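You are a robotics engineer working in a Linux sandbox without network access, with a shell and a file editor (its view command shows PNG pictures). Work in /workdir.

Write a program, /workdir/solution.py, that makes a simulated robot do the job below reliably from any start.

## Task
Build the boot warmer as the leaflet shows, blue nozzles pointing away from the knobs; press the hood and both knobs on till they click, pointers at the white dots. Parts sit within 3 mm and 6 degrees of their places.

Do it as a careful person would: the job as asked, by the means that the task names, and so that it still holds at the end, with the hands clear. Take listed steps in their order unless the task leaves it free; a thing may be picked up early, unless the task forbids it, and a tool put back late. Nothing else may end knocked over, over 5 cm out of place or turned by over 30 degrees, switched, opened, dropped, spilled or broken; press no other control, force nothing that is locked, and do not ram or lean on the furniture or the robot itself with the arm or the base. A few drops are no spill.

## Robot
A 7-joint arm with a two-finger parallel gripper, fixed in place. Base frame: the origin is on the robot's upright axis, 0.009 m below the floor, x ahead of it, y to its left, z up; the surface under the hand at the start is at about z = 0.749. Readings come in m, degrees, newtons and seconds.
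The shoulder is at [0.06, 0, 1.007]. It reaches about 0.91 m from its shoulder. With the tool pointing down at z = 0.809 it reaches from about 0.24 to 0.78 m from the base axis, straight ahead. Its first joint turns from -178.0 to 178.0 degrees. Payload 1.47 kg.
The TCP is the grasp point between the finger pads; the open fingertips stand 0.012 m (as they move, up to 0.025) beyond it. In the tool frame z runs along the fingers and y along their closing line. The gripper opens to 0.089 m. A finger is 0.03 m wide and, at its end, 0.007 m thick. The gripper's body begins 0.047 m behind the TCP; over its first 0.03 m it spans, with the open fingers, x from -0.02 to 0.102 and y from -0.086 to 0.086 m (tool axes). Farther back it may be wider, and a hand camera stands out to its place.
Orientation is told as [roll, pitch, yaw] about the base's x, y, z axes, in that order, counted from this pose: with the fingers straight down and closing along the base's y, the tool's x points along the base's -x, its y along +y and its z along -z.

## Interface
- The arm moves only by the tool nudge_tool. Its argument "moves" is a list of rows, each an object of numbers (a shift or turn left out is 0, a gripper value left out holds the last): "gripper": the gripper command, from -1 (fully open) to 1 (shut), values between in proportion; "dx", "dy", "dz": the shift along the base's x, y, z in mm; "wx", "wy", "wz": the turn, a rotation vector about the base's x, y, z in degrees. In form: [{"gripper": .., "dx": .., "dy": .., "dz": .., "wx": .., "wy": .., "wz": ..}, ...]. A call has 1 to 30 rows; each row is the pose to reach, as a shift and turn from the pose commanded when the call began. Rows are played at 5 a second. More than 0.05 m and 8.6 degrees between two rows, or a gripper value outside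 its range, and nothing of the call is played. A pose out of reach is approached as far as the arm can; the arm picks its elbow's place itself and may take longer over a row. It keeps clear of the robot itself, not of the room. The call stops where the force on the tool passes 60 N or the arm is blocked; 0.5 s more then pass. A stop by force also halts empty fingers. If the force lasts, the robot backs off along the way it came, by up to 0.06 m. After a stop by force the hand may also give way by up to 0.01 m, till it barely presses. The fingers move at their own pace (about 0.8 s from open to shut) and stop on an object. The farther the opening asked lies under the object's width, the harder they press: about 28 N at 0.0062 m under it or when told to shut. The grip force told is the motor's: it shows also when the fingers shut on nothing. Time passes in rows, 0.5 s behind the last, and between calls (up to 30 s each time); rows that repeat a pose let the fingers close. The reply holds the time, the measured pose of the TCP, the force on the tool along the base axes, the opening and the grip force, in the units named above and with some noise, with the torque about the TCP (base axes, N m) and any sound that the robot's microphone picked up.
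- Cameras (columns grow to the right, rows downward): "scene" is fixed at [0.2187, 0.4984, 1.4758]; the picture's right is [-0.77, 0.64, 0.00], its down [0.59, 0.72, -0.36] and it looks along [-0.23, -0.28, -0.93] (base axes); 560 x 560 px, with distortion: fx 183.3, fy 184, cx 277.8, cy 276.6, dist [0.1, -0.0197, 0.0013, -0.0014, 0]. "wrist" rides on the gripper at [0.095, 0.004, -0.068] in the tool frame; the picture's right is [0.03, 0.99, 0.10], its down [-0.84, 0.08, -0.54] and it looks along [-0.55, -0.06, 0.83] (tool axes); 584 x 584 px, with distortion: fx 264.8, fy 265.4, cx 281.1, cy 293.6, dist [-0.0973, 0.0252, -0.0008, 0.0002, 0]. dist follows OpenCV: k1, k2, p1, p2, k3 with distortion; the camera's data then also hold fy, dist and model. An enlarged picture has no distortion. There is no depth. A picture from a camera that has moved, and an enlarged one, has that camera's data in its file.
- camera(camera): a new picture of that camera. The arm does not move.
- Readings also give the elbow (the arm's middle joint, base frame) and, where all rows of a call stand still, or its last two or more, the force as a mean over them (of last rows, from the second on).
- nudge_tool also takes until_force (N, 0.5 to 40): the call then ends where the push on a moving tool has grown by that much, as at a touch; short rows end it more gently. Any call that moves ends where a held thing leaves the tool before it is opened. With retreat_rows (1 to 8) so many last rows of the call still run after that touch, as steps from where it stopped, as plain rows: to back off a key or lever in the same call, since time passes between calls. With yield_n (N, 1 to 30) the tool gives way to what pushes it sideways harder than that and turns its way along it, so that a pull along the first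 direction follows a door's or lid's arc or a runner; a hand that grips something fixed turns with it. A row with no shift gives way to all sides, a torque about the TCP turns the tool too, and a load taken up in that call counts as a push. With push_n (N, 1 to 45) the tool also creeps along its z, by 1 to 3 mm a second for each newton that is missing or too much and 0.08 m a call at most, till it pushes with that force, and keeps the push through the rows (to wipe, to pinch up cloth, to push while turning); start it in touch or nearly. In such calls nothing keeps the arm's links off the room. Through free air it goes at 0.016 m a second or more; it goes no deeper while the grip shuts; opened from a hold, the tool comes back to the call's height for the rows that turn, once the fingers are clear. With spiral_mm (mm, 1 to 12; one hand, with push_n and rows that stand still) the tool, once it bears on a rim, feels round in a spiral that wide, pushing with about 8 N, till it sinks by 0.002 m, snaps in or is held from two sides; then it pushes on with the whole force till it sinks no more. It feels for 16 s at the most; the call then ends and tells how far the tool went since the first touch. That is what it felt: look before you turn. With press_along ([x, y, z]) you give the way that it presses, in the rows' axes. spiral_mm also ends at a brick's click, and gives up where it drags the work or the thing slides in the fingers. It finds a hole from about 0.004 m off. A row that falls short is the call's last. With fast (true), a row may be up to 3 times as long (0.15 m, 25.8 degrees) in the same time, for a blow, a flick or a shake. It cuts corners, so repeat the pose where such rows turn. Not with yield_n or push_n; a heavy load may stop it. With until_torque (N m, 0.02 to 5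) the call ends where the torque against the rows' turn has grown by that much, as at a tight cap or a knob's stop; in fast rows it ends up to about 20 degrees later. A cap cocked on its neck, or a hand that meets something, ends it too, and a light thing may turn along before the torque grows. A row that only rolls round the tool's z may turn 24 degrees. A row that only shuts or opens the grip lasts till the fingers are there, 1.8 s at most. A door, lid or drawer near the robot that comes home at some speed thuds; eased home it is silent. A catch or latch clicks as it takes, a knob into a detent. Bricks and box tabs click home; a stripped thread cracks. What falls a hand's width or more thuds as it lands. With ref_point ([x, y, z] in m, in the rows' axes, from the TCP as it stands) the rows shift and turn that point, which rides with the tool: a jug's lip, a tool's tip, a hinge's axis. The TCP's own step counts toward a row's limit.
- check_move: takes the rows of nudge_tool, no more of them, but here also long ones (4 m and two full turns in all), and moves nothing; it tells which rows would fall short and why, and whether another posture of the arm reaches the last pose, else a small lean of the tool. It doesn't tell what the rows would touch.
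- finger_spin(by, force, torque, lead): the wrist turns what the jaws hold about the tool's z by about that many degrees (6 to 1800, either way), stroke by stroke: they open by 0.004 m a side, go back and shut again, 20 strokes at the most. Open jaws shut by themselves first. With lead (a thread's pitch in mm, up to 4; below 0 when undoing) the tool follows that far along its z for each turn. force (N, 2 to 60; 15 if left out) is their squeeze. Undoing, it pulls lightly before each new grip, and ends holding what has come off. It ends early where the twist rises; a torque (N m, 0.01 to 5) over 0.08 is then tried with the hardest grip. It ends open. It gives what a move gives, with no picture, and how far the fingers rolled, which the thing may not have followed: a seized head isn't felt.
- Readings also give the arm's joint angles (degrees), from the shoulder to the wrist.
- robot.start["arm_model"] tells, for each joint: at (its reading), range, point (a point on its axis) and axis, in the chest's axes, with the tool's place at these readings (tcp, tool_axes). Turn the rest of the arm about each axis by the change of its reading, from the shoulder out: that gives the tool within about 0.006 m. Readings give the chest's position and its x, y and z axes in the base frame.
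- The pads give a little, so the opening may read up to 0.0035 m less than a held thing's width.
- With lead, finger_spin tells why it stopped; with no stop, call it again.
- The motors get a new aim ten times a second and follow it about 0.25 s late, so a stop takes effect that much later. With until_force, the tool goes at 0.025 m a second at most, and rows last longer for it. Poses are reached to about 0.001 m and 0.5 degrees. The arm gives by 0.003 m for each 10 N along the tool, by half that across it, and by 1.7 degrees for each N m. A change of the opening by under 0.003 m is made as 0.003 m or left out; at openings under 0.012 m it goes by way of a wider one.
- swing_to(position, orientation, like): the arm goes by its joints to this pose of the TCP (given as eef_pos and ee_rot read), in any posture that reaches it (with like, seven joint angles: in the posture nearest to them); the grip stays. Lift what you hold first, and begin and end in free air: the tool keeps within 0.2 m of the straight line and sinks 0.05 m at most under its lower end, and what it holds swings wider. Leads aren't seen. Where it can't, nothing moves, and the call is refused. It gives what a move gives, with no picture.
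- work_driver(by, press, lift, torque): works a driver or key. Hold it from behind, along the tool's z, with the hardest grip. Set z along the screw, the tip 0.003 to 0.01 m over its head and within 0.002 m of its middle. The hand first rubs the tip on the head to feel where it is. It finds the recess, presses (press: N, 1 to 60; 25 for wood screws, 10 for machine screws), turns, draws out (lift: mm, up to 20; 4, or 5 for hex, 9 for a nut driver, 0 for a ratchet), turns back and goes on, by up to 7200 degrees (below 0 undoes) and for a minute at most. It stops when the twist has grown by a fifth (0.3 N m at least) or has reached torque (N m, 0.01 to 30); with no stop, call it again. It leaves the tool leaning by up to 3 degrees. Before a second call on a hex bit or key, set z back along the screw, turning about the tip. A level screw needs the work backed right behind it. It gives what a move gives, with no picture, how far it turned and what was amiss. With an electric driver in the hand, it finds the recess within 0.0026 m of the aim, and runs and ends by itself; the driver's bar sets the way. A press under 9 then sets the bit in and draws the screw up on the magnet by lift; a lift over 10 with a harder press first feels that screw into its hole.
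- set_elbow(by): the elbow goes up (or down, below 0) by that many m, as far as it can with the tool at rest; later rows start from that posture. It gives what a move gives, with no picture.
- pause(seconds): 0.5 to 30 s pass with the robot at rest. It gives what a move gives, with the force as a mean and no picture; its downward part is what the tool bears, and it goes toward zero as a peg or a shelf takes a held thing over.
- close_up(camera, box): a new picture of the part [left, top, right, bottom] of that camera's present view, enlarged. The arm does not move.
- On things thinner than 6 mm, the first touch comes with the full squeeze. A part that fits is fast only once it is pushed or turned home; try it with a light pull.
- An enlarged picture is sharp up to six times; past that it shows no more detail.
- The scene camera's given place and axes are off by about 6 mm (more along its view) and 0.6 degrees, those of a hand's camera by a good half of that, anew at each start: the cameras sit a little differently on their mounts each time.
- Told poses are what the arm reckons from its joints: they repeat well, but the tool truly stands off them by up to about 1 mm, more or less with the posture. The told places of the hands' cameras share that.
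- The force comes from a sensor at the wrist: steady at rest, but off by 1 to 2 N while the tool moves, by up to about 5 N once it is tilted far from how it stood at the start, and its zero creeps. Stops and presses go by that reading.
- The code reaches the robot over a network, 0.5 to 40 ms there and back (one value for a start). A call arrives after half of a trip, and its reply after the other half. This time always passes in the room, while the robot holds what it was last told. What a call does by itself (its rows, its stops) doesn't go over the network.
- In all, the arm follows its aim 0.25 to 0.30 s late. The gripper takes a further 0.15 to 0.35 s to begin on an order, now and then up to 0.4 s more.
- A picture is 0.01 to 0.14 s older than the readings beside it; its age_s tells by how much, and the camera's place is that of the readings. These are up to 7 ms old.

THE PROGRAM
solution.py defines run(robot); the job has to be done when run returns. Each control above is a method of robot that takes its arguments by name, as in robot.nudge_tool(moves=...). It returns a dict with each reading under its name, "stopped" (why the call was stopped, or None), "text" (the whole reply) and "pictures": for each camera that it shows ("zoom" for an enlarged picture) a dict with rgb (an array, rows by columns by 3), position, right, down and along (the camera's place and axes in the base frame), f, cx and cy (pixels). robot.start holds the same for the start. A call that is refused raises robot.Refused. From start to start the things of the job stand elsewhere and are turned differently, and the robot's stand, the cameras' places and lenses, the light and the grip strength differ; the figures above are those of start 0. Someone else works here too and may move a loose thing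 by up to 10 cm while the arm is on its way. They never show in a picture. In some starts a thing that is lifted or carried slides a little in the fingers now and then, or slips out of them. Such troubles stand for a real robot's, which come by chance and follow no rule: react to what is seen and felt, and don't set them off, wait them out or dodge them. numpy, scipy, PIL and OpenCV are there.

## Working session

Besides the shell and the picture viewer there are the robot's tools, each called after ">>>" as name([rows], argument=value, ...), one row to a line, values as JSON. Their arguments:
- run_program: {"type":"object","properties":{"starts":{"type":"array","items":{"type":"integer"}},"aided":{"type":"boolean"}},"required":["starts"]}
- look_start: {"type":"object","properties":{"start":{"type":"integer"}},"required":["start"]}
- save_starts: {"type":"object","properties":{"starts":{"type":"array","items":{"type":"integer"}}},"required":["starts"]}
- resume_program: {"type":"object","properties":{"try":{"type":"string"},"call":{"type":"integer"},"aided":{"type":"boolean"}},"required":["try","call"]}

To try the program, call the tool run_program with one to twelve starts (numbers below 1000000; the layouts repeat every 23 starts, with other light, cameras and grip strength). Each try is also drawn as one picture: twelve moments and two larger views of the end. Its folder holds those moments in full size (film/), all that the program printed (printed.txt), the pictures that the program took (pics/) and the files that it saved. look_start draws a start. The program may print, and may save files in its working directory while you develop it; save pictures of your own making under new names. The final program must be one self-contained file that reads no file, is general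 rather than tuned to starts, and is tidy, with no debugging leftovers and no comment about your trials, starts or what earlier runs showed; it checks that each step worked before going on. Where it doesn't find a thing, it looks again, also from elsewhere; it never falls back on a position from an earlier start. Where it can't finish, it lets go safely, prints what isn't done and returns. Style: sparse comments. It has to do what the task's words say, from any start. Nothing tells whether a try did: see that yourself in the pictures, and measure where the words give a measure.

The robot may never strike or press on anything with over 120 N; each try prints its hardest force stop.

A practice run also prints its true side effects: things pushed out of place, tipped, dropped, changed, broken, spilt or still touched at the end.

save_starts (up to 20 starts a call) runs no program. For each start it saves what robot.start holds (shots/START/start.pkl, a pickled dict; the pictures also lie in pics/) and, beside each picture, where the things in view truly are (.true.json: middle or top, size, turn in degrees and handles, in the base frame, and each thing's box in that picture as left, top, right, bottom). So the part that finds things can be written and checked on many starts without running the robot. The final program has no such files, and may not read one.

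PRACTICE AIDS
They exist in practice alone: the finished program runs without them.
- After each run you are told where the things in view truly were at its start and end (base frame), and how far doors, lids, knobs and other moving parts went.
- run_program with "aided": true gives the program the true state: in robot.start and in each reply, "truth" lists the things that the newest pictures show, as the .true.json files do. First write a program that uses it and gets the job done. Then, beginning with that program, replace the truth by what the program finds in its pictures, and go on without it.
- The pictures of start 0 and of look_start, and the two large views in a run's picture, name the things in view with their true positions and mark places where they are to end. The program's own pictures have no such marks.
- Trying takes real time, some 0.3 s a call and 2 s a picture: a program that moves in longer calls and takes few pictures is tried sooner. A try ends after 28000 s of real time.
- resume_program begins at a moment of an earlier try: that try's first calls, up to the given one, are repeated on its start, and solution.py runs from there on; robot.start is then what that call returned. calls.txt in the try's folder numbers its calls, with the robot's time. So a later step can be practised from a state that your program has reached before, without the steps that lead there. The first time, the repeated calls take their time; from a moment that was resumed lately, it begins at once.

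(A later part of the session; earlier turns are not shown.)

```bash
cd /workdir && ls && wc -l src/*.py && cat dev/build.sh && cat dev/dbg.py
```

```text
dev
pics
runs
shots
solution.py
src
start0
v
   87 src/a_geom.py
  204 src/b_kit.py
  409 src/c_vision.py
  252 src/d_arm.py
  207 src/e_plan.py
  455 src/f_job.py
 1614 total
#!/bin/bash
# usage: build.sh [extra dev files]
cd /workdir; cat src/[a-z]_*.py "$@" > solution.py; python3 -c "import solution"


# ---- dev instrumentation
import pickle, time, traceback, sys, re
np.set_printoptions(precision=2, suppress=True, linewidth=170)
LOG = []; EV = []; J = {}
class Tap:
    def __init__(s, r): s.r = r; s.start = r.start; s.Refused = r.Refused; s.n = 0; s.t = 0; s.truth = r.start.get('truth')
    def __getattr__(s, name):
        def f(**kw):
            s.n += 1
            try: r = getattr(s.r, name)(**kw)
            except s.Refused as e: print('  REFUSED', s.n, name, e); raise
            s.t = r.get('time_s', s.t); s.truth = r.get('truth') or s.truth
            if 'eef_pos' in r:
                opts = {k: v for k, v in kw.items() if k not in ('moves', 'position', 'orientation', 'like', 'press_along')}
                extra = ' | '.join(l for l in r['text'].split('\n') if l and not re.match(r'(time_s|eef_pos|ee_rot|force|mean force|wrist_torque|opening|gripper_force|joint|elbow|chest|stops so)', l))
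                LOG.append((s.n, name, opts, {k: v for k, v in r.items() if k not in ('pictures', 'truth')}))
                if r['stopped'] and opts.get('until_force', 8) > 6 or 'push_n' in opts or re.search('heard|sound|click|thud|short', extra):
                    print('    #%d t%.0f %s p%s F%s o%.1f %s' % (s.n, s.t, opts, np.array(r['eef_pos']) * 1e3, np.array(r.get('mean force', r['force'])), r['opening'] * 1e3, re.sub('; the commanded.*','',extra).replace('the force on the tool changed by as much as was asked','touch')[:200]))
            return r
        return f
_vi = View.__init__
def vi(self, picture, *a, **k):
    _vi(self, picture, *a, **k); self.picture = picture; self.n = J['tap'].n if J else 0
View.__init__ = vi
def pack(o):
    if isinstance(o, View): return ('VIEW', dict(o.picture, rgb=cv2.imencode('.png', o.picture['rgb'])[1]), np.linalg.inv(o.told) @ o.pose, o.hand, o.warmth, o.n)
    if isinstance(o, Part): return ('PART', o.kind.name, o.pose.copy(), o.scale)
    if isinstance(o, Kind): return ('KIND', o.name)
    if isinstance(o, (list, tuple)): return type(o)(pack(x) for x in o)
    return o
def state():
    j = J['job']; b = j.bench
    return pack([b.base, b.scale, b.level, b.leaflet, list(b.loose), list(b.filled), list(b.footings), j.held, j.grip, j.arm.tool, j.arm.joints, j.arm.opening, j.arm.holding])
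_look = HandCamera.look
def look(self, *a, **k):
    v = _look(self, *a, **k); EV.append((sys._getframe(1).f_code.co_name, pack(v), state(), J['tap'].truth)); J['view'] = v; return v
HandCamera.look = look
def six(a, b):
    d = np.linalg.inv(a) @ b; return np.r_[d[:3, 3] / MM, turn_between(np.eye(4), d)]
def hook(cls, name, before=None, after=None):
    f = getattr(cls, name, None)
    if f is None: return
    def g(self, *a, **k):
        t = time.process_time(); m = before(self, *a) if before else None; r = None
        try:
            r = f(self, *a, **k); return r
        finally:
            if after:
                o = after(self, m, r, *a)
                if o is not None: print('  %s #%d %s [%.0fs]' % (name, J['tap'].n, o, time.process_time() - t))
    setattr(cls, name, g)
_ag = agreement
def agreement(*a): J['ag'] = _ag(*a); return J['ag']
_ch = choose
def choose(c, w, l):
    r = _ch(c, w, l); print('  choose', ' '.join('%s%s%.2f' % (p.kind.name.split()[p.kind in (PIPE, FILTER, HOOD)][:2], '' if p.tilt < 20 else '~', m) for m, p in c if p in r[0]) + ' miss ' + str([k.name for k in r[1]]) + ' next ' + ' '.join('%s%.2f' % (p.kind.name[:6], m) for m, p in sorted(c, key=lambda x: -x[0]) if m > .33 and not any(p.overlaps(o) for o in r[0]))[:70]); return r
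hook(Job, 'adopt_base', None, lambda s, m, r, *a: '%s base %s yaw %.1f s %.4f err %s n%d' % (r, s.bench.base[:3, 3] * 1e3, heading(s.bench.base[:3, 0]), s.bench.scale, six(np.eye(4), s.camera.error), len(a[0])))
hook(Job, 'locate_parts', None, lambda s, m, r, *a: 'loose %d filled %d' % (len(s.bench.loose), len(s.bench.filled)) + (' NO LEAFLET' if s.bench.leaflet is None else ''))
hook(Job, 'confirm', None, lambda s, m, r, k, c: '%s %s %s' % (k.name, r, r and ('at %s tilt %.0f m%.2f' % (s.bench.loose[-1].middle * 1e3, s.bench.loose[-1].tilt, J['ag']))))
hook(Job, 'next_part', None, lambda s, m, r, *a: r and '== %s r%.2f b%.0f tilt %.0f%s t%.0f' % (r[0].kind.name, *s.kin.polar(r[0].middle), np.degrees(np.arctan2(-r[1][2, 0], -r[1][2, 2])), 'M' * (abs(r[1][2, 1]) > .05), J['tap'].t))
hook(Job, 'inspect', lambda s, p: p.pose, lambda s, m, r, p: '%s m%.2f' % (six(m, p.pose), J['ag']))
hook(Job, 'measure_grip', lambda s, *a: s.grip, lambda s, m, r, v: '%s m%.2f' % (-six(m, s.grip), s.held.match([v], .4 * MM)))
hook(Job, 'measure_seat', lambda s, seat, v: s.bench.seat_pose(seat), lambda s, m, r, seat, v: '%s %s m%.2f' % (seat[1], r is not None and six(m, r), J['ag']))
hook(Job, 'insert', None, lambda s, m, r, home, goal: '%s foot %s click %s q%s' % (r, six(goal, s.held_pose())[:3], s.arm.clicked, s.arm.joints.round()))
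hook(Job, 'measure_seated', None, lambda s, m, r, p, g: '%s %s tilt %.1f m%.2f' % (p.kind.name, r and np.array(r) * (1e3, 1e3, p.kind.keyed), p.tilt, J['ag']))
hook(Job, 'press_home', None, lambda s, m, r, p, g: '%s click %s' % (r, s.arm.clicked))
hook(Arm, 'press', lambda s, *a: s.tool[2, 3], lambda s, m, r, *a: 'F %s sank %.1f of %.1f' % (r and round(r), (m - s.tool[2, 3]) * 1e3, a[1] * 1e3))
for name in ('turn_on_seat', 'put_down', 'shove', 'review'): hook(Job, name, None, lambda s, m, r, *a: str(r))
def run(robot):
    J['tap'] = tap = Tap(robot); J['job'] = job = Job(tap); t = time.process_time()
    try: job.build()
    except Exception: traceback.print_exc(file=sys.stdout)
    pickle.dump(({k: v for k, v in robot.start.items() if k != 'pictures'}, EV, LOG, state()), open('ev.pkl', 'wb'))
    print(' ' * 1600 + '\nEND filled %d calls %d t %.0f cpu %.0f' % (len(job.bench.filled), tap.n, tap.t, time.process_time() - t))
```

```bash
cd /workdir && cat src/a_geom.py src/b_kit.py
```

```text
"""Assembles the boot warmer.

The kit's parts are found by fitting their outlines to the pictures. Each one is picked with a
grip planned for reach and clearance, measured in the hand, seated by feel and checked by eye.
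"""
import itertools

import cv2
import numpy as np
from scipy.spatial import Delaunay, KDTree
from scipy.spatial.distance import cdist
from scipy.spatial.transform import Rotation

MM = 1e-3
UP = np.array([0.0, 0.0, 1.0])
DOWN_AXES = np.diag([-1.0, 1.0, -1.0])


# ---------------------------------------------------------------- geometry

def frame(origin=(0, 0, 0), axes=None):
    pose = np.eye(4)
    pose[:3, 3] = origin
    if axes is not None:
        pose[:3, :3] = axes
    return pose


def rotation(x=0.0, y=0.0, z=0.0):
    return cv2.Rodrigues(np.radians([x, y, z], dtype=float))[0]


def turn_between(start, end):
    return Rotation.from_matrix(end[:3, :3] @ start[:3, :3].T).as_rotvec(degrees=True)


def upright(origin, yaw=0.0):
    return frame(origin, rotation(z=yaw))


def offset(six):
    """Pose from a shift in mm and a turn in degrees."""
    return frame(np.asarray(six[:3]) * MM, rotation(*six[3:6]))


def shifted(pose, by):
    return frame(pose[:3, 3] + by, pose[:3, :3])


def apply(pose, points):
    return np.asarray(points) @ pose[:3, :3].T + pose[:3, 3]


def unit(vectors):
    return vectors / (np.linalg.norm(vectors, axis=-1, keepdims=True) + 1e-12)


def wrap(angle):
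    return (angle + 180.0) % 360.0 - 180.0


def heading(vector):
    return np.degrees(np.arctan2(vector[..., 1], vector[..., 0]))


def angle_between(a, b):
    return np.degrees(np.arccos(np.clip(unit(a) @ unit(b), -1, 1)))


def distance(a, b):
    return np.linalg.norm(a[:3, 3] - b[:3, 3])


def spaced(start, end, step):
    length = np.linalg.norm(np.subtract(end, start))
    return np.linspace(start, end, int(np.ceil(length / step)) + 1)


def grid(*axes):
    return np.stack(np.meshgrid(*axes, indexing='ij'), -1).reshape(-1, len(axes)).astype(float)


def spokes(count):
    angles = np.arange(count) * 2 * np.pi / count
    return np.c_[np.cos(angles), np.sin(angles), np.zeros(count)]


# ---------------------------------------------------------------- the kit (mm, before scaling)

def lathe(*profile):
    """Slices (centre, axis, radius, slope) of a body with this (radius, height) profile."""
    slices = []
    for (r0, z0), (r1, z1) in zip(profile, profile[1:]):
        if z1 > z0:
            slope = (r1 - r0) / (z1 - z0)
            slices += [(0, 0, z, 0, 0, 1, r, slope) for r, z in spaced((r0, z0), (r1, z1), 2.0)]
    return slices


def elbow(radius, foot, knee, bend, angle, mouth):
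    """Slices of a tube that rises, bends towards +y and runs on straight."""
    slices = lathe((radius, foot), (radius, knee))
    for a in np.radians(np.linspace(0, angle, 20)[1:]):
        centre = np.array([0, bend * (1 - np.cos(a)), knee + bend * np.sin(a)])
        axis = np.array([0, np.sin(a), np.cos(a)])
        slices.append((*centre, *axis, radius, 0))
    return slices + [(*(centre + axis * t), *axis, radius, 0) for t in np.linspace(0, mouth, 9)[1:]]


def circle(radius, z, x=0.0, y=0.0, axis=UP):
    across = spokes(int(np.clip(radius * 3, 16, 60))) @ np.array([(1, 0, 0), np.cross(axis, (1, 0, 0)), axis])
    return np.c_[across * radius + (x, y, z), np.cross(axis, across)]


def line(start, end, step):
    points = spaced(start, end, step)
    return np.c_[points, np.tile(unit(points[-1] - points[0]), (len(points), 1))]


class Shape:
    """A body of round slices and boxes, with the edges that show on it."""

    def __init__(self, slices, edges, boxes=()):
        self.slices = slices = np.array(slices, float).reshape(-1, 8)
        self.centres, self.axes = slices[:, :3], slices[:, 3:6]
        self.radii, self.slopes = slices[:, 6], slices[:, 7]
        self.sides = np.cross(self.axes, (1, 0, 0))
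        self.edges = np.vstack(edges)
        self.boxes = np.array(boxes, float).reshape(-1, 2, 3)

    def hides(self, points, eye, margin=-0.12):
        rays = eye - points
        level = (self.centres * self.axes).sum(1) - points @ self.axes.T
        t = level / (rays @ self.axes.T + 1e-9)
        miss = np.linalg.norm(points[:, None] + t[..., None] * rays[:, None] - self.centres, axis=2)
        hidden = ((t > 1e-3) & (t < 1) & (miss < self.radii + margin)).any(1)
        return hidden | boxes_hide(self.boxes, points, eye, margin)

    def outline(self, eye):
        """Points and tangents of the edges that can be seen from eye."""
        to_eye = eye - self.centres
        a, b = to_eye[:, 0], (to_eye * self.sides).sum(1)
        cosine = (self.radii + self.slopes * (to_eye * self.axes).sum(1)) / (np.hypot(a, b) + 1e-9)
        found = [self.edges]
        for sign in (1, -1):
            phi = np.arctan2(b, a) + sign * np.arccos(np.clip(cosine, -1, 1))
            out = np.cos(phi)[:, None] * (1, 0, 0) + np.sin(phi)[:, None] * self.sides
            contour = np.c_[self.centres + out * self.radii[:, None], self.axes + out * self.slopes[:, None]]
            found.append(contour[abs(cosine) < 0.95])
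        found = np.vstack(found)
        found = found[~self.hides(found[:, :3], eye)]
        return found[:, :3], found[:, 3:]


def boxes_hide(boxes, points, eye, margin):
    rays = (eye - points)[:, None] + 1e-12
    a = (boxes[:, 0] - margin - points[:, None]) / rays
    b = (boxes[:, 1] + margin - points[:, None]) / rays
    enter, leave = np.minimum(a, b).max(2), np.maximum(a, b).min(2)
    return ((enter < leave) & (leave > 1e-3) & (enter < 1)).any(1)


class Band:
    """A stretch of plain cylinder by which a part can be gripped."""

    def __init__(self, start, length, radius, bend=0.0, cost=0.0):
        self.start, self.length, self.radius, self.bend, self.cost = np.array(start), length, radius, bend, cost

    def pose(self, size):
        return frame(self.start * size, rotation(x=-self.bend))


class Kind:
    """A sort of part: its shape, where it can be gripped and how it sits."""

    def __init__(self, name, colour, profile, edges, band, sunk, entry, extra=(), keyed=False, clicks=False):
        self.name = name
        self.colour = colour
        self.shape = Shape(lathe(*profile) + list(extra), edges)
        self.radius = max(r for r, _ in profile)
        self.bands = [Band((0, 0, band[0]), band[1] - band[0], self.radius)]
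        self.sunk = sunk      # how deep it stands in its socket
        self.entry = entry    # height of its foot where it meets its seat
        self.keyed = keyed    # its +y has to point along the base's +y
        self.clicks = clicks
        shape = self.shape
        rings = np.r_[0:len(shape.radii):2, -1]
        self.skin = np.vstack(
            [circle(shape.radii[i], shape.centres[i, 2], 0, shape.centres[i, 1], shape.axes[i])[::2, :3] for i in rings]
            + [shape.centres[[0, -1]]])
        self.height = self.skin[:, 2].max()
        self.middle = np.array([0, 0, self.height / 2])
        inner = np.linspace(0, len(shape.radii) - 1, 11).astype(int)[1:-1]
        self.core = shape.centres[inner] + 0.5 * shape.radii[inner, None] * spokes(9)[np.arange(9) * 4 % 9]


def make_knob(name, colour):
    profile = [(14.75, 0), (14.75, 16.4), (13.25, 17.9)]
    pointer = [line((x, 2.5, 18), (x, 12.5, 18), 1.0) for x in (-1.4, 1.4)]
    return Kind(name, colour, profile, [circle(*p) for p in profile] + pointer, (0, 16.4), 0, 12, keyed=True, clicks=True)


def make_boot():
    tube = elbow(17.35, 26, 26, 26, 70, 20)
    _, y, z, *axis = tube[-1][:6]
    edges = [circle(19, 0), circle(19, 26)] + [circle(r, z, 0, y, np.array(axis)) for r in (14.6, 17.35)]
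    boot = Kind('boot nozzle', 'blue', [(19, 0), (19, 26)], edges, (0, 26), 0, 18, extra=tube, keyed=True)
    boot.bands.append(Band(tube[-9][:3], 20, 17.35, bend=70, cost=2.5))
    return boot


def circles(*pairs):
    return [circle(*pair) for pair in pairs]


FILTER = Kind('air filter', 'grey or yellow', [(19, 0), (19.9, 1), (19.9, 35), (19, 36)],
              circles((19.9, 1), (19.9, 32), (19.9, 35)), (1, 35), 13, 13)
HOOD = Kind('filter hood', 'grey', [(27.9, 0), (27.9, 40), (25.95, 42)],
            circles((24.5, 0), (27.9, 0), (27.9, 40), (25.95, 42)), (0, 40), 0, 36, clicks=True)
CARTRIDGE = Kind('scent cartridge', 'green', [(11.92, 0), (11.92, 36), (9.95, 38)],
                 circles((11.92, 0), (11.92, 36), (9.95, 38)), (0, 36), 15, 15)
TIMER = make_knob('timer knob', 'grey')
HEAT = make_knob('heat knob', 'red')
KNOBS = (TIMER, HEAT)
PIPE = Kind('air pipe', 'grey', [(19, 0), (19, 75), (14.6, 75), (14.6, 91.5), (13.1, 93)],
            circles((15, 0), (19, 0), (19, 75), (14.6, 91.5), (11.38, 93)), (0, 75), 0, 18)
GLOVE = Kind('glove nozzle', 'orange', [(18.92, 0), (18.92, 24), (12.15, 73), (7.95, 81)],
             circles((18.92, 0), (18.92, 24), (7.95, 81)), (0, 24), 0, 18)
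BOOT = make_boot()

DECK = 56.0
PIPE_STEP = 75.0
SPIGOTS = (-105, -35, 35, 105)

# The leaflet's steps; each is a list of (kind, seat on the base).
STEPS = [
    [(FILTER, (-105, -42, DECK))],
    [(HOOD, (-105, -42, DECK))],
    [(CARTRIDGE, (-28, -42, DECK))],
    [(TIMER, (48, -42, DECK)), (HEAT, (113, -42, DECK))],
    [(PIPE, (x, 42, DECK)) for x in SPIGOTS],
    [(GLOVE, (x, 42, DECK + PIPE_STEP)) for x in SPIGOTS[1:3]],
    [(PIPE, (x, 42, DECK + PIPE_STEP)) for x in SPIGOTS[::3]],
    [(BOOT, (x, 42, DECK + 2 * PIPE_STEP)) for x in SPIGOTS[::3]],
]
SEATS = [seat for step in STEPS for seat in step]

# Round things on the deck: x, y, outer radius, top.
BOSSES = [(x, 42, 14.6, 74) for x in SPIGOTS] + [(-105, -42, 24, 68), (-28, -42, 16, 70), (48, -42, 3, 68), (113, -42, 3, 68)]


def assembly(seats=(), casing=False):
    """The shape of the base with these seats filled; the casing's rounded edges only serve to find it."""
    edges = [circle(11.35, 74, x, 42) for x in SPIGOTS]
    edges += [circle(14.85, 56, -105, -42), circle(20.55, 65.8, -105, -42), circle(12.5, 69.3, -28, -42)]
    for x in (48, 113):
        edges += [circle(11.9, 56.3, x, -42), circle(3.03, 56.45, x, -20), circle(3.03, 66.6, x, -42)]
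    if casing:
        corners = np.array([(-1, -1), (1, -1), (1, 1), (-1, 1)]) * (147.8, 82.8)
        edges += [line((*a, z), (*b, z), 5.0)[2:-2] for a, b in zip(corners, np.roll(corners, 1, 0)) for z in (1.5, 53.4)]
    edges += [kind.shape.edges + np.r_[place, np.zeros(3)] for kind, place in seats]
    slices = [(x, y, z, 0, 0, 1, r, 1e3) for x, y, r, top in BOSSES[6:] for z in range(57, top - 2)]
    slices += [kind.shape.slices + np.r_[place, np.zeros(5)] for kind, place in seats]
    return Shape(np.vstack(slices), edges, [[(-147.8, -82.8, 1.5), (147.8, 82.8, 53.4)]])


BASE = assembly(casing=True)
RED_DISC = np.array([113, -42, DECK])
BASE_SKIN = np.vstack(
    [grid(np.linspace(-150, 150, 39), np.linspace(-85, 85, 23), [DECK]),
     grid(np.linspace(-150, 150, 39), [-85, 85], [8, 24, 40]), grid([-150, 150], np.linspace(-85, 85, 23), [8, 24, 40])]
    + [spokes(16) * r + (x, y, z) for x, y, r, top in BOSSES for z in (top - 6, top)])


def on_leaflet(across, up):
    """A point of the leaning sheet, from fractions of its width and height."""
    return np.stack([(across - 0.5) * 408, up * 144, 3 + up * 249], -1)


def make_leaflet():
    rules = [(0, 0, 1, 0), (0, 1, 1, 1), (0, 0, 0, 1), (1, 0, 1, 1), (0.26, 0.03, 0.26, 0.9), (0.5, 0.32, 0.5, 0.9),
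             (0.74, 0.32, 0.74, 0.9), (0.02, 0.32, 0.98, 0.32), (0.02, 0.61, 0.98, 0.61)]
    panel = [(0.657, 0.04, 0.943, 0.04), (0.657, 0.267, 0.943, 0.267), (0.657, 0.04, 0.657, 0.267), (0.943, 0.04, 0.943, 0.267)]
    return Shape([], [line(on_leaflet(*r[:2]), on_leaflet(*r[2:]), step) for group, step in ((rules, 16), (panel, 6)) for r in group])


LEAFLET = make_leaflet()
LEAFLET_FACE = on_leaflet(*grid(np.linspace(0, 1, 30), np.linspace(0, 1, 22)).T)
LEAFLET_SKIN = np.vstack([LEAFLET_FACE * 1.04 - (0, 10, 0), LEAFLET_FACE[::3] * (1.04, -0.6, 1.04) + (0, 236, 0)])
```

```bash
cd /workdir && cat src/c_vision.py
```

```text
# ---------------------------------------------------------------- seeing

# How far a fit may shift (mm) and turn (degrees) a part.
STANDING = (3, 3, 0.3, 0.2, 0.2, 10)
FREE = (3, 3, 3, 8, 8, 8)


def camera_pose(picture):
    axes = np.c_[picture['right'], picture['down'], picture['along']]
    return frame(picture['position'], Rotation.from_matrix(axes).as_matrix())


def sized(pose, scale):
    """Maps a shape's millimetres into the world."""
    return pose @ np.diag([scale * MM] * 3 + [1])


class Lens:
    def __init__(self, picture):
        self.focal = np.array([picture['f'], picture.get('fy', picture['f'])])
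        self.centre = np.array([picture['cx'], picture['cy']])
        self.dist = picture.get('dist')
        self.size = np.array(picture['rgb'].shape[1::-1])

    def project(self, local):
        flat = np.clip(local[..., :2] / np.maximum(local[..., 2:], 1e-3), -8, 8)
        if self.dist is not None:
            k1, k2, p1, p2, k3 = self.dist
            r2 = np.minimum((flat ** 2).sum(-1, keepdims=True), 3.5)
            flat = flat * (1 + r2 * (k1 + r2 * (k2 + r2 * k3)) + 2 * (flat @ (p2, p1))[..., None]) + r2 * (p2, p1)
        return flat * self.focal + self.centre


class View:
    """A picture, with the camera's place corrected by its mounting error."""

    def __init__(self, picture, error=np.eye(4), hand=(), warmth=0.7):
        self.lens = Lens(picture)
        self.told = camera_pose(picture)
        self.image = cv2.GaussianBlur(picture['rgb'].astype(np.float32), (0, 0), 0.7) + 14
        self.tone = np.log(self.image)
        self.hand = hand        # corners of the boxes that block the view
        self.warmth = warmth    # red over blue of the table top
        self.cache = {}
        self.correct(error)

    def correct(self, error):
        self.pose = self.told @ error
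        self.inverse = np.linalg.inv(self.pose)
        self.eye = self.pose[:3, 3]
        self.clear = np.zeros(self.tone.shape[:2], np.uint8)
        self.clear[3:-3, 3:-3] = 1
        for corners in self.hand:
            self.cover(corners)

    def project(self, points):
        return self.lens.project(apply(self.inverse, points))

    def pixel(self, point):
        """The size of a pixel at that point."""
        return max(apply(self.inverse, point)[2], 0.02) / self.lens.focal[0]

    def at(self, image, pixels):
        index = np.clip(pixels + 0.5, 0, self.lens.size - 1).astype(int)
        return image[index[..., 1], index[..., 0]]

    def sees(self, points):
        return self.at(self.clear, self.project(points)) > 0

    def on_level(self, pixels, z):
        """The points at height z that these pixels show."""
        (fx, fy), (cx, cy) = self.lens.focal, self.lens.centre
        flat = cv2.undistortPoints(np.array(pixels, float)[:, None], np.array([[fx, 0, cx], [0, fy, cy], [0, 0, 1]]), self.lens.dist)
        rays = np.c_[flat[:, 0], np.ones(len(flat))] @ self.pose[:3, :3].T
        return self.eye + rays * (z - self.eye[2]) / np.minimum(rays[:, 2:], -1e-3)

    def shows(self, colour, points):
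        """Which of the points show this colour, and which show at all."""
        if colour not in self.cache:
            red, blue = self.tone[..., 0] - self.tone[..., 1], self.tone[..., 2] - self.tone[..., 1]
            grey = (red - blue < 0.8 * self.warmth) & (red - blue > -0.45) & (abs(red + blue) < 0.4)
            self.cache.update({
                'blue': blue - red > 0.4,
                'green': (red < -0.15) & (blue < -0.15),
                'red': (red > 0.3) & (red + blue > 0.15),
                'orange': (red > 0.22) & (blue < -0.25) & (red - blue > max(0.7, self.warmth)),
                'grey': grey,
                'grey or yellow': grey | ((abs(red) < 0.35) & (blue < -0.3 - red))})
        pixels = self.project(points)
        seen = self.at(self.clear, pixels) > 0
        return self.at(self.cache[colour], pixels) & seen, seen

    def cover(self, points):
        """Marks what lies behind the hull of these points as hidden."""
        local = apply(self.inverse, points)
        if (local[:, 2] > 0.005).all():
            cv2.fillConvexPoly(self.clear, cv2.convexHull(self.lens.project(local).astype(np.int32)), 0)

    def grain(self, blur):
        """Direction of the edges, as vectors of the doubled angle that saturate with contrast."""
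        blur = round(max(blur, 0.5) * 2) / 2
        if blur not in self.cache:
            tone = cv2.GaussianBlur(self.tone, (0, 0), 0.3 + blur / 4)
            gx, gy = (cv2.Sobel(tone, -1, *d, scale=1 / 8) for d in ((1, 0), (0, 1)))
            tensor = np.dstack([(gx * gx - gy * gy).sum(2), 2 * (gx * gy).sum(2), (gx * gx + gy * gy).sum(2)])
            tensor = cv2.GaussianBlur(tensor / np.sqrt(tensor[..., 2:] + 1e-3), (0, 0), blur)
            self.cache[blur] = tensor[..., :2] / (tensor[..., 2:] + 0.1 / (1 + blur))
        return self.cache[blur]

    def trace(self, shape, model):
        """A shape's visible edge points, with their pixels and normals in this picture."""
        points, tangents = shape.outline(apply(np.linalg.inv(model), self.eye))
        pixels = self.project(apply(model, points))
        along = self.project(apply(model, points + 0.1 * tangents)) - pixels
        return points, pixels, unit(along)[:, ::-1] * (1, -1)

    def edges_near(self, pixels, normals, reach):
        """For each pixel, how far along its normal the best edge lies, and how clear it is."""
        steps = np.arange(-np.ceil(reach) - 1, np.ceil(reach) + 1.1, 0.5)
        probe = (pixels[:, None] + steps[:, None] * normals[:, None]).astype(np.float32)
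        aside = (normals[:, None, ::-1] * (1, -1)).astype(np.float32)
        left, right = (cv2.remap(self.image, probe + d, None, cv2.INTER_CUBIC, borderMode=cv2.BORDER_REPLICATE)
                       for d in (aside, -aside))
        level = (left + right) / 2
        change = level[:, 2:] - level[:, :-2]
        across = np.linalg.norm(change, axis=2)
        lengthwise = np.linalg.norm(left - right, axis=2)[:, 2:-2] / 2
        low, mid, high = across[:, :-2], across[:, 1:-1], across[:, 2:]
        contrast = np.linalg.norm(change[:, 1:-1] / level[:, 2:-2], axis=2)
        clarity = contrast ** 2 / (contrast ** 2 + 0.04 ** 2) * ((mid >= low) & (mid > high) & (lengthwise < 0.6 * mid))
        where = steps[2:-2] + 0.25 * (high - low) / np.maximum(2 * mid - low - high, 1e-6)
        best = (clarity * contrast ** 0.3 * np.exp(-(steps[2:-2] / reach) ** 2)).argmax(1)
        rows = np.arange(len(pixels))
        return np.clip(where[rows, best], -2 * reach, 2 * reach), clarity[rows, best] * self.at(self.clear, pixels)


def scan(view, shape, model, shifts, slack):
    """How well the outline matches at each shift of the model, give or take slack."""
    scores = np.zeros(len(shifts))
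    tile = 0.1 * np.linalg.norm(model[:3, 3] + shifts.mean(0) - view.eye)
    _, tiles = np.unique(np.round(shifts / tile) @ (1, 1e3, 1e6), return_inverse=True)
    field = view.grain(0.7 * slack / view.pixel(model[:3, 3] + shifts.mean(0))) * view.clear[..., None]
    for t in range(tiles.max() + 1):
        group = np.flatnonzero(tiles == t)
        points, _, normals = view.trace(shape, shifted(model, shifts[group].mean(0)))
        some = slice(None, None, len(points) // 70 + 1)
        nx, ny = normals[some].T
        found = view.at(field, view.project(apply(model, points[some]) + shifts[group, None]))
        scores[group] = (found[..., 0] @ (nx * nx - ny * ny) + found[..., 1] @ (2 * nx * ny)) / max(len(nx), 1)
    return scores


def align(shape, views, models, spread, reach):
    """Fits parameters x, expected to be 0 +- spread, so that the shape at models(x) lies on each view's edges."""
    spread = np.array(spread, float)
    x = np.zeros(len(spread))
    for reach in [reach] + [max(reach * 0.6 ** i, 1.5) for i in range(int(np.log(max(reach, 2)) * 2) + 1)]:
        matches = []
        for view, model in zip(views, models(x)):
            points, pixels, normals = view.trace(shape, model)
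            where, clarity = view.edges_near(pixels, normals, reach)
            matches.append((view, points, pixels + where[:, None] * normals, normals, clarity))
        clarity = np.concatenate([match[4] for match in matches])

        def misses(x):
            return np.concatenate([((view.project(apply(model, points)) - edge) * normals).sum(1)
                                   for (view, points, edge, normals, _), model in zip(matches, models(x))])

        miss = misses(x)
        slope = np.array([misses(x + step) - miss for step in np.eye(len(x)) * 1e-3]).T * 1e3
        step = np.zeros(len(x))
        for soft in (1, 0.6, 0.4, 0.33):
            weight = clarity / (1 + ((miss + slope @ step) / (soft * reach)) ** 2) / (4 + reach)
            step = -np.linalg.solve(slope.T @ (slope * weight[:, None]) + np.diag(spread ** -2),
                                    slope.T @ (weight * miss) + x / spread ** 2)
        x += step
    return x


def support(view, shape, model, slack=0.3 * MM):
    """The share of the unhidden outline that lies on edges, and the share that is unhidden."""
    _, pixels, normals = view.trace(shape, model)
    reach = max(1.0, slack / view.pixel(model[:3, 3]))
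    where, clarity = view.edges_near(pixels, normals, reach)
    seen = view.at(view.clear, pixels)
    return (clarity * (abs(where) < reach)).sum() / max(seen.sum(), 1), seen.mean()


def agreement(views, shape, model, slack):
    """How well the pictures bear the model out, from 0 to 1."""
    fit, seen = np.transpose([support(view, shape, model, slack) for view in views])
    return fit @ seen / (seen.sum() + 0.05)


def peaks(points, scores, apart, count):
    """Indices of the best points that keep their distance from better ones."""
    left, best = np.argsort(-scores), []
    while len(left) and len(best) < count:
        best.append(left[0])
        left = left[np.linalg.norm(points[left] - points[left[0]], axis=1) > apart]
    return best


def disc(radius, step):
    ticks = np.arange(-int(radius / step), int(radius / step) + 1) * step
    points = grid(ticks, ticks, [0])
    return points[np.linalg.norm(points, axis=1) <= radius * 1.001]


def slide(pose, x):
    """The pose shifted by x[:3] mm and turned by x[3] degrees about the vertical."""
    return frame(pose[:3, 3] + x[:3] * MM, rotation(z=x[3]) @ pose[:3, :3])


def fit_base(view, pose, scale, slack):
    """The base's pose and size from one picture, and how well it fits."""
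    options = []
    shifts = disc(slack, slack / 3)
    for turn, size in itertools.product((-150 * slack, 0, 150 * slack), (1 - 3 * slack, 1, 1 + 3 * slack)):
        turned = pose @ upright((0, 0, 0), turn)
        scores = scan(view, BASE, sized(turned, scale * size), shifts, slack / 3)
        options.append((scores.max(), shifted(turned, shifts[scores.argmax()]), scale * size))
    _, pose, scale = max(options, key=lambda option: option[0])
    x = align(BASE, [view], lambda x: [sized(slide(pose, x), scale * (1 + x[4] / 100))], (9, 9, 0.01, 4, 4),
              max(3, slack / 3 / view.pixel(pose[:3, 3])))
    pose, scale = slide(pose, x), scale * (1 + x[4] / 100)
    fit, seen = support(view, BASE, sized(pose, scale), 1.5 * MM)
    return pose, scale, fit * min(1, seen / 0.6)


def spot_base(view, level):
    """Looks for the base round each red spot; its rough pose and size, or None."""
    redness = view.tone[..., 0] - view.tone[..., 1:].max(2)
    contrast = redness - cv2.medianBlur(np.clip(redness * 100 + 100, 0, 255).astype(np.uint8), 31) / 100 + 1
    count, _, stats, centres = cv2.connectedComponentsWithStats(((contrast > 0.25) & (view.clear > 0)).astype(np.uint8))
    spots = view.on_level(centres, level + DECK * MM)
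    deck = grid((-135, -70, 0, 80, 135), (-8, 12), [DECK])
    options = []
    for spot, area in zip(spots[1:], stats[1:, cv2.CC_STAT_AREA]):
        if not 8 * MM < np.sqrt(area) * view.pixel(spot) < 32 * MM or np.linalg.norm(spot[:2]) > 1.0:
            continue
        for yaw, scale in itertools.product(range(0, 360, 4), (0.94, 1.0, 1.06)):
            pose = upright(spot, yaw) @ frame(-RED_DISC * scale * MM)
            if view.shows('grey', apply(sized(pose, scale), deck))[0].mean() >= 0.7:
                options.append((scan(view, BASE, sized(pose, scale), np.zeros((1, 3)), 7 * MM)[0], pose, scale))
    options.sort(key=lambda option: -option[0])
    fits = [fit_base(view, pose, scale, 8 * MM) for _, pose, scale in options[:3]]
    pose, scale, fit = max(fits, key=lambda f: f[2], default=(None, None, 0))
    return (pose, scale) if fit > 0.55 else None


def spot_leaflet(views, places):
    """The leaflet's sized pose, found by its dark panel and its rules, or None."""
    dark = on_leaflet(*grid((0.67, 0.8, 0.93), (0.05, 0.15)).T) * MM
    light = on_leaflet(*grid((0.3, 0.58, 0.635, 0.97), (0.06, 0.22)).T) * MM
    options = []
    for yaw in range(0, 360, 4):
        axes = rotation(z=yaw)
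        near = places[unit(places[:, :2]) @ axes[:2, 1] > 0.3]
        for view in views:
            shade = view.at(view.tone[..., 1], view.project(near[:, None] + np.r_[dark, light] @ axes.T))
            good = near[np.sort(shade[:, 6:], 1)[:, 1] - np.sort(shade[:, :6], 1)[:, 3] > 0.45]
            if len(good):
                scores = scan(view, LEAFLET, sized(frame(axes=axes), 1), good, 10 * MM)
                options.append((scores.max(), frame(good[scores.argmax()], axes)))
    fits = [fit_leaflet(views, pose) for _, pose in sorted(options, key=lambda option: -option[0])[:4]]
    fit, model = max(fits, key=lambda f: f[0], default=(0, None))
    return model if fit > 0.3 else None


def fit_leaflet(views, pose):
    def model(x):
        return sized(slide(pose, x), 1 + x[4] / 100)

    found = model(align(LEAFLET, views, lambda x: [model(x)] * len(views), (15, 15, 1, 4, 3), 8))
    return agreement(views, LEAFLET, found, 4 * MM), found


class Part:
    def __init__(self, kind, pose, scale):
        self.kind = kind
        self.pose = pose
        self.scale = scale
        self.restaged = False

    def points(self, local):
        return apply(sized(self.pose, self.scale), local)

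    @property
    def skin(self):
        return self.points(self.kind.skin)

    @property
    def middle(self):
        return self.points(self.kind.middle)

    @property
    def tilt(self):
        return angle_between(self.pose[:3, 2], UP)

    def overlaps(self, other):
        a, b = self.kind.shape, other.kind.shape
        gaps = np.linalg.norm(self.points(a.centres[3:-3, None]) - other.points(b.centres[3:-3]), axis=2)
        return (gaps < 0.7 * self.scale * MM * (a.radii[3:-3, None] + b.radii[3:-3])).any()

    def fit(self, views, spread, slack, axes=np.eye(3)):
        """Moves the part onto the pictures' edges; spread tells its freedom along and about these axes."""
        views = [view for view in views if view.sees(self.skin).mean() > 0.2]
        if views:
            pivot = frame(self.middle, axes)
            local = np.linalg.inv(pivot) @ self.pose
            reach = max(2.0, slack / np.mean([view.pixel(self.middle) for view in views]))
            x = align(self.kind.shape, views, lambda x: [sized(pivot @ offset(x) @ local, self.scale)] * len(views), spread, reach)
            self.pose = pivot @ offset(x) @ local

    def slide_onto(self, views, poses, shifts):
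        """Takes the best of these poses at the best of these shifts."""
        scores = np.array([sum(scan(view, self.kind.shape, sized(pose, self.scale), shifts, MM) for view in views) for pose in poses])
        i, j = np.unravel_index(scores.argmax(), scores.shape)
        self.pose = shifted(poses[i], shifts[j])

    def flipped(self):
        return Part(self.kind, self.pose @ frame(self.kind.height * self.scale * MM * UP, rotation(y=180)), self.scale)

    def pointer(self, views):
        """How clearly a white line shows on a knob's top, and the pose with +y along that line."""
        ways = spokes(90)
        probes = self.points(ways[:, None] * np.arange(6, 12)[:, None] + (0, 0, self.kind.height))
        views = [view for view in views if view.sees(probes).all() and angle_between(view.eye - self.middle, self.pose[:3, 2]) < 70]
        if not views:
            return 0.15, self.pose
        white = np.mean([np.median(view.at(view.tone, view.project(probes))[..., 1:], (1, 2)) for view in views], 0)
        ridge = np.mean([np.roll(white - np.maximum(np.roll(white, 8), np.roll(white, -8)), i) for i in range(-2, 3)], 0)
        return ridge.max(), self.pose @ upright((0, 0, 0), heading(ways[ridge.argmax()]) - 90)

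    def find_top(self, views, spread):
        """Decides which end is the top, for parts whose ends look much alike, and where a pointer points."""
        other = self.flipped()
        if self.kind in KNOBS:
            self.pose = max(self.pointer(views), other.pointer(views), key=lambda found: found[0])[1]
            self.fit(views, spread, MM)
        elif self.kind in (HOOD, CARTRIDGE, PIPE):
            other.fit(views, spread, 2 * MM)
            if other.match(views, 0.5 * MM) > self.match(views, 0.5 * MM):
                self.pose = other.pose
        elif self.kind is FILTER and self.tilt > 100:
            self.pose = other.pose

    def match(self, views, slack):
        return agreement(views, self.kind.shape, sized(self.pose, self.scale), slack)


def resting(kind, axes, scale):
    """The pose of a part with these axes that lies on z = 0 with its middle over the origin."""
    return frame(-scale * MM * np.r_[(axes @ kind.middle)[:2], (kind.skin @ axes[2]).min()], axes)


def lying(kind):
    """The ways a part lies by itself on a level top."""
    return [rotation(y=tip) for tip in {BOOT: (0, -92, 92), GLOVE: (0, 96), PIPE: (0, 90, 180)}.get(kind, (0, 90))]


def leaning(kind):
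    """The ways it may lean on other things."""
    tips = range(15, 180 if kind.height > 50 else 91, 15)
    if kind is not BOOT:
        return [rotation(y=tip) for tip in tips]
    return [rotation(y=tip) @ rotation(z=roll) for tip in tips[1::2] for roll in range(0, 360, 30)]


def sightings(views, kind, scale, places, attitudes, count):
    """Likely poses of such a part resting on one of these places, each with its match."""
    def coloured(points):
        hits, seen = zip(*(view.shows(kind.colour, points) for view in views))
        return np.array(hits), np.array(seen)

    parts, scores = [], []
    for attitude in attitudes:
        hits, seen = coloured(places + apply(sized(resting(kind, attitude, scale), scale), kind.middle))
        likely = places[hits.sum(0) > 0.55 * seen.sum(0)]
        for yaw in range(0, 360, 12 if kind is BOOT or abs(attitude[2, 2]) < 0.999 else 360):
            pose = resting(kind, rotation(z=yaw) @ attitude, scale)
            hits, seen = coloured(likely[:, None] + apply(sized(pose, scale), kind.core))
            good = (hits.sum((0, 2)) > 0.65 * seen.sum((0, 2))) & (hits.sum((0, 2)) > 8)
            seen, total = seen[:, good].mean(2), np.zeros(good.sum())
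            for view, share in zip(views, seen):
                if share.any():
                    total[share > 0] += scan(view, kind.shape, sized(pose, scale), likely[good][share > 0], 3 * MM)
            total /= seen.sum(0) + 0.7
            for i in peaks(likely[good], total, 0.02, count):
                parts.append(Part(kind, shifted(pose, likely[good][i]), scale))
                scores.append(total[i])
    ends = np.array([part.points(kind.core[[0, -1]]).ravel() for part in parts])
    parts = [parts[i] for i in peaks(ends, np.array(scores), 0.03, count)]
    for part in parts:
        part.fit(views, FREE if len(attitudes) > 1 else STANDING, 4 * MM)
    return [(part.match(views, 1.2 * MM), part) for part in parts]


def choose(candidates, wanted, least):
    """The best matching parts that don't overlap, and the kinds still wanted after that."""
    chosen, wanted = [], list(wanted)
    for match, part in sorted(candidates, key=lambda candidate: -candidate[0]):
        if match > least and part.kind in wanted and not any(part.overlaps(other) for other in chosen):
            chosen.append(part)
            wanted.remove(part.kind)
    return chosen, wanted
```

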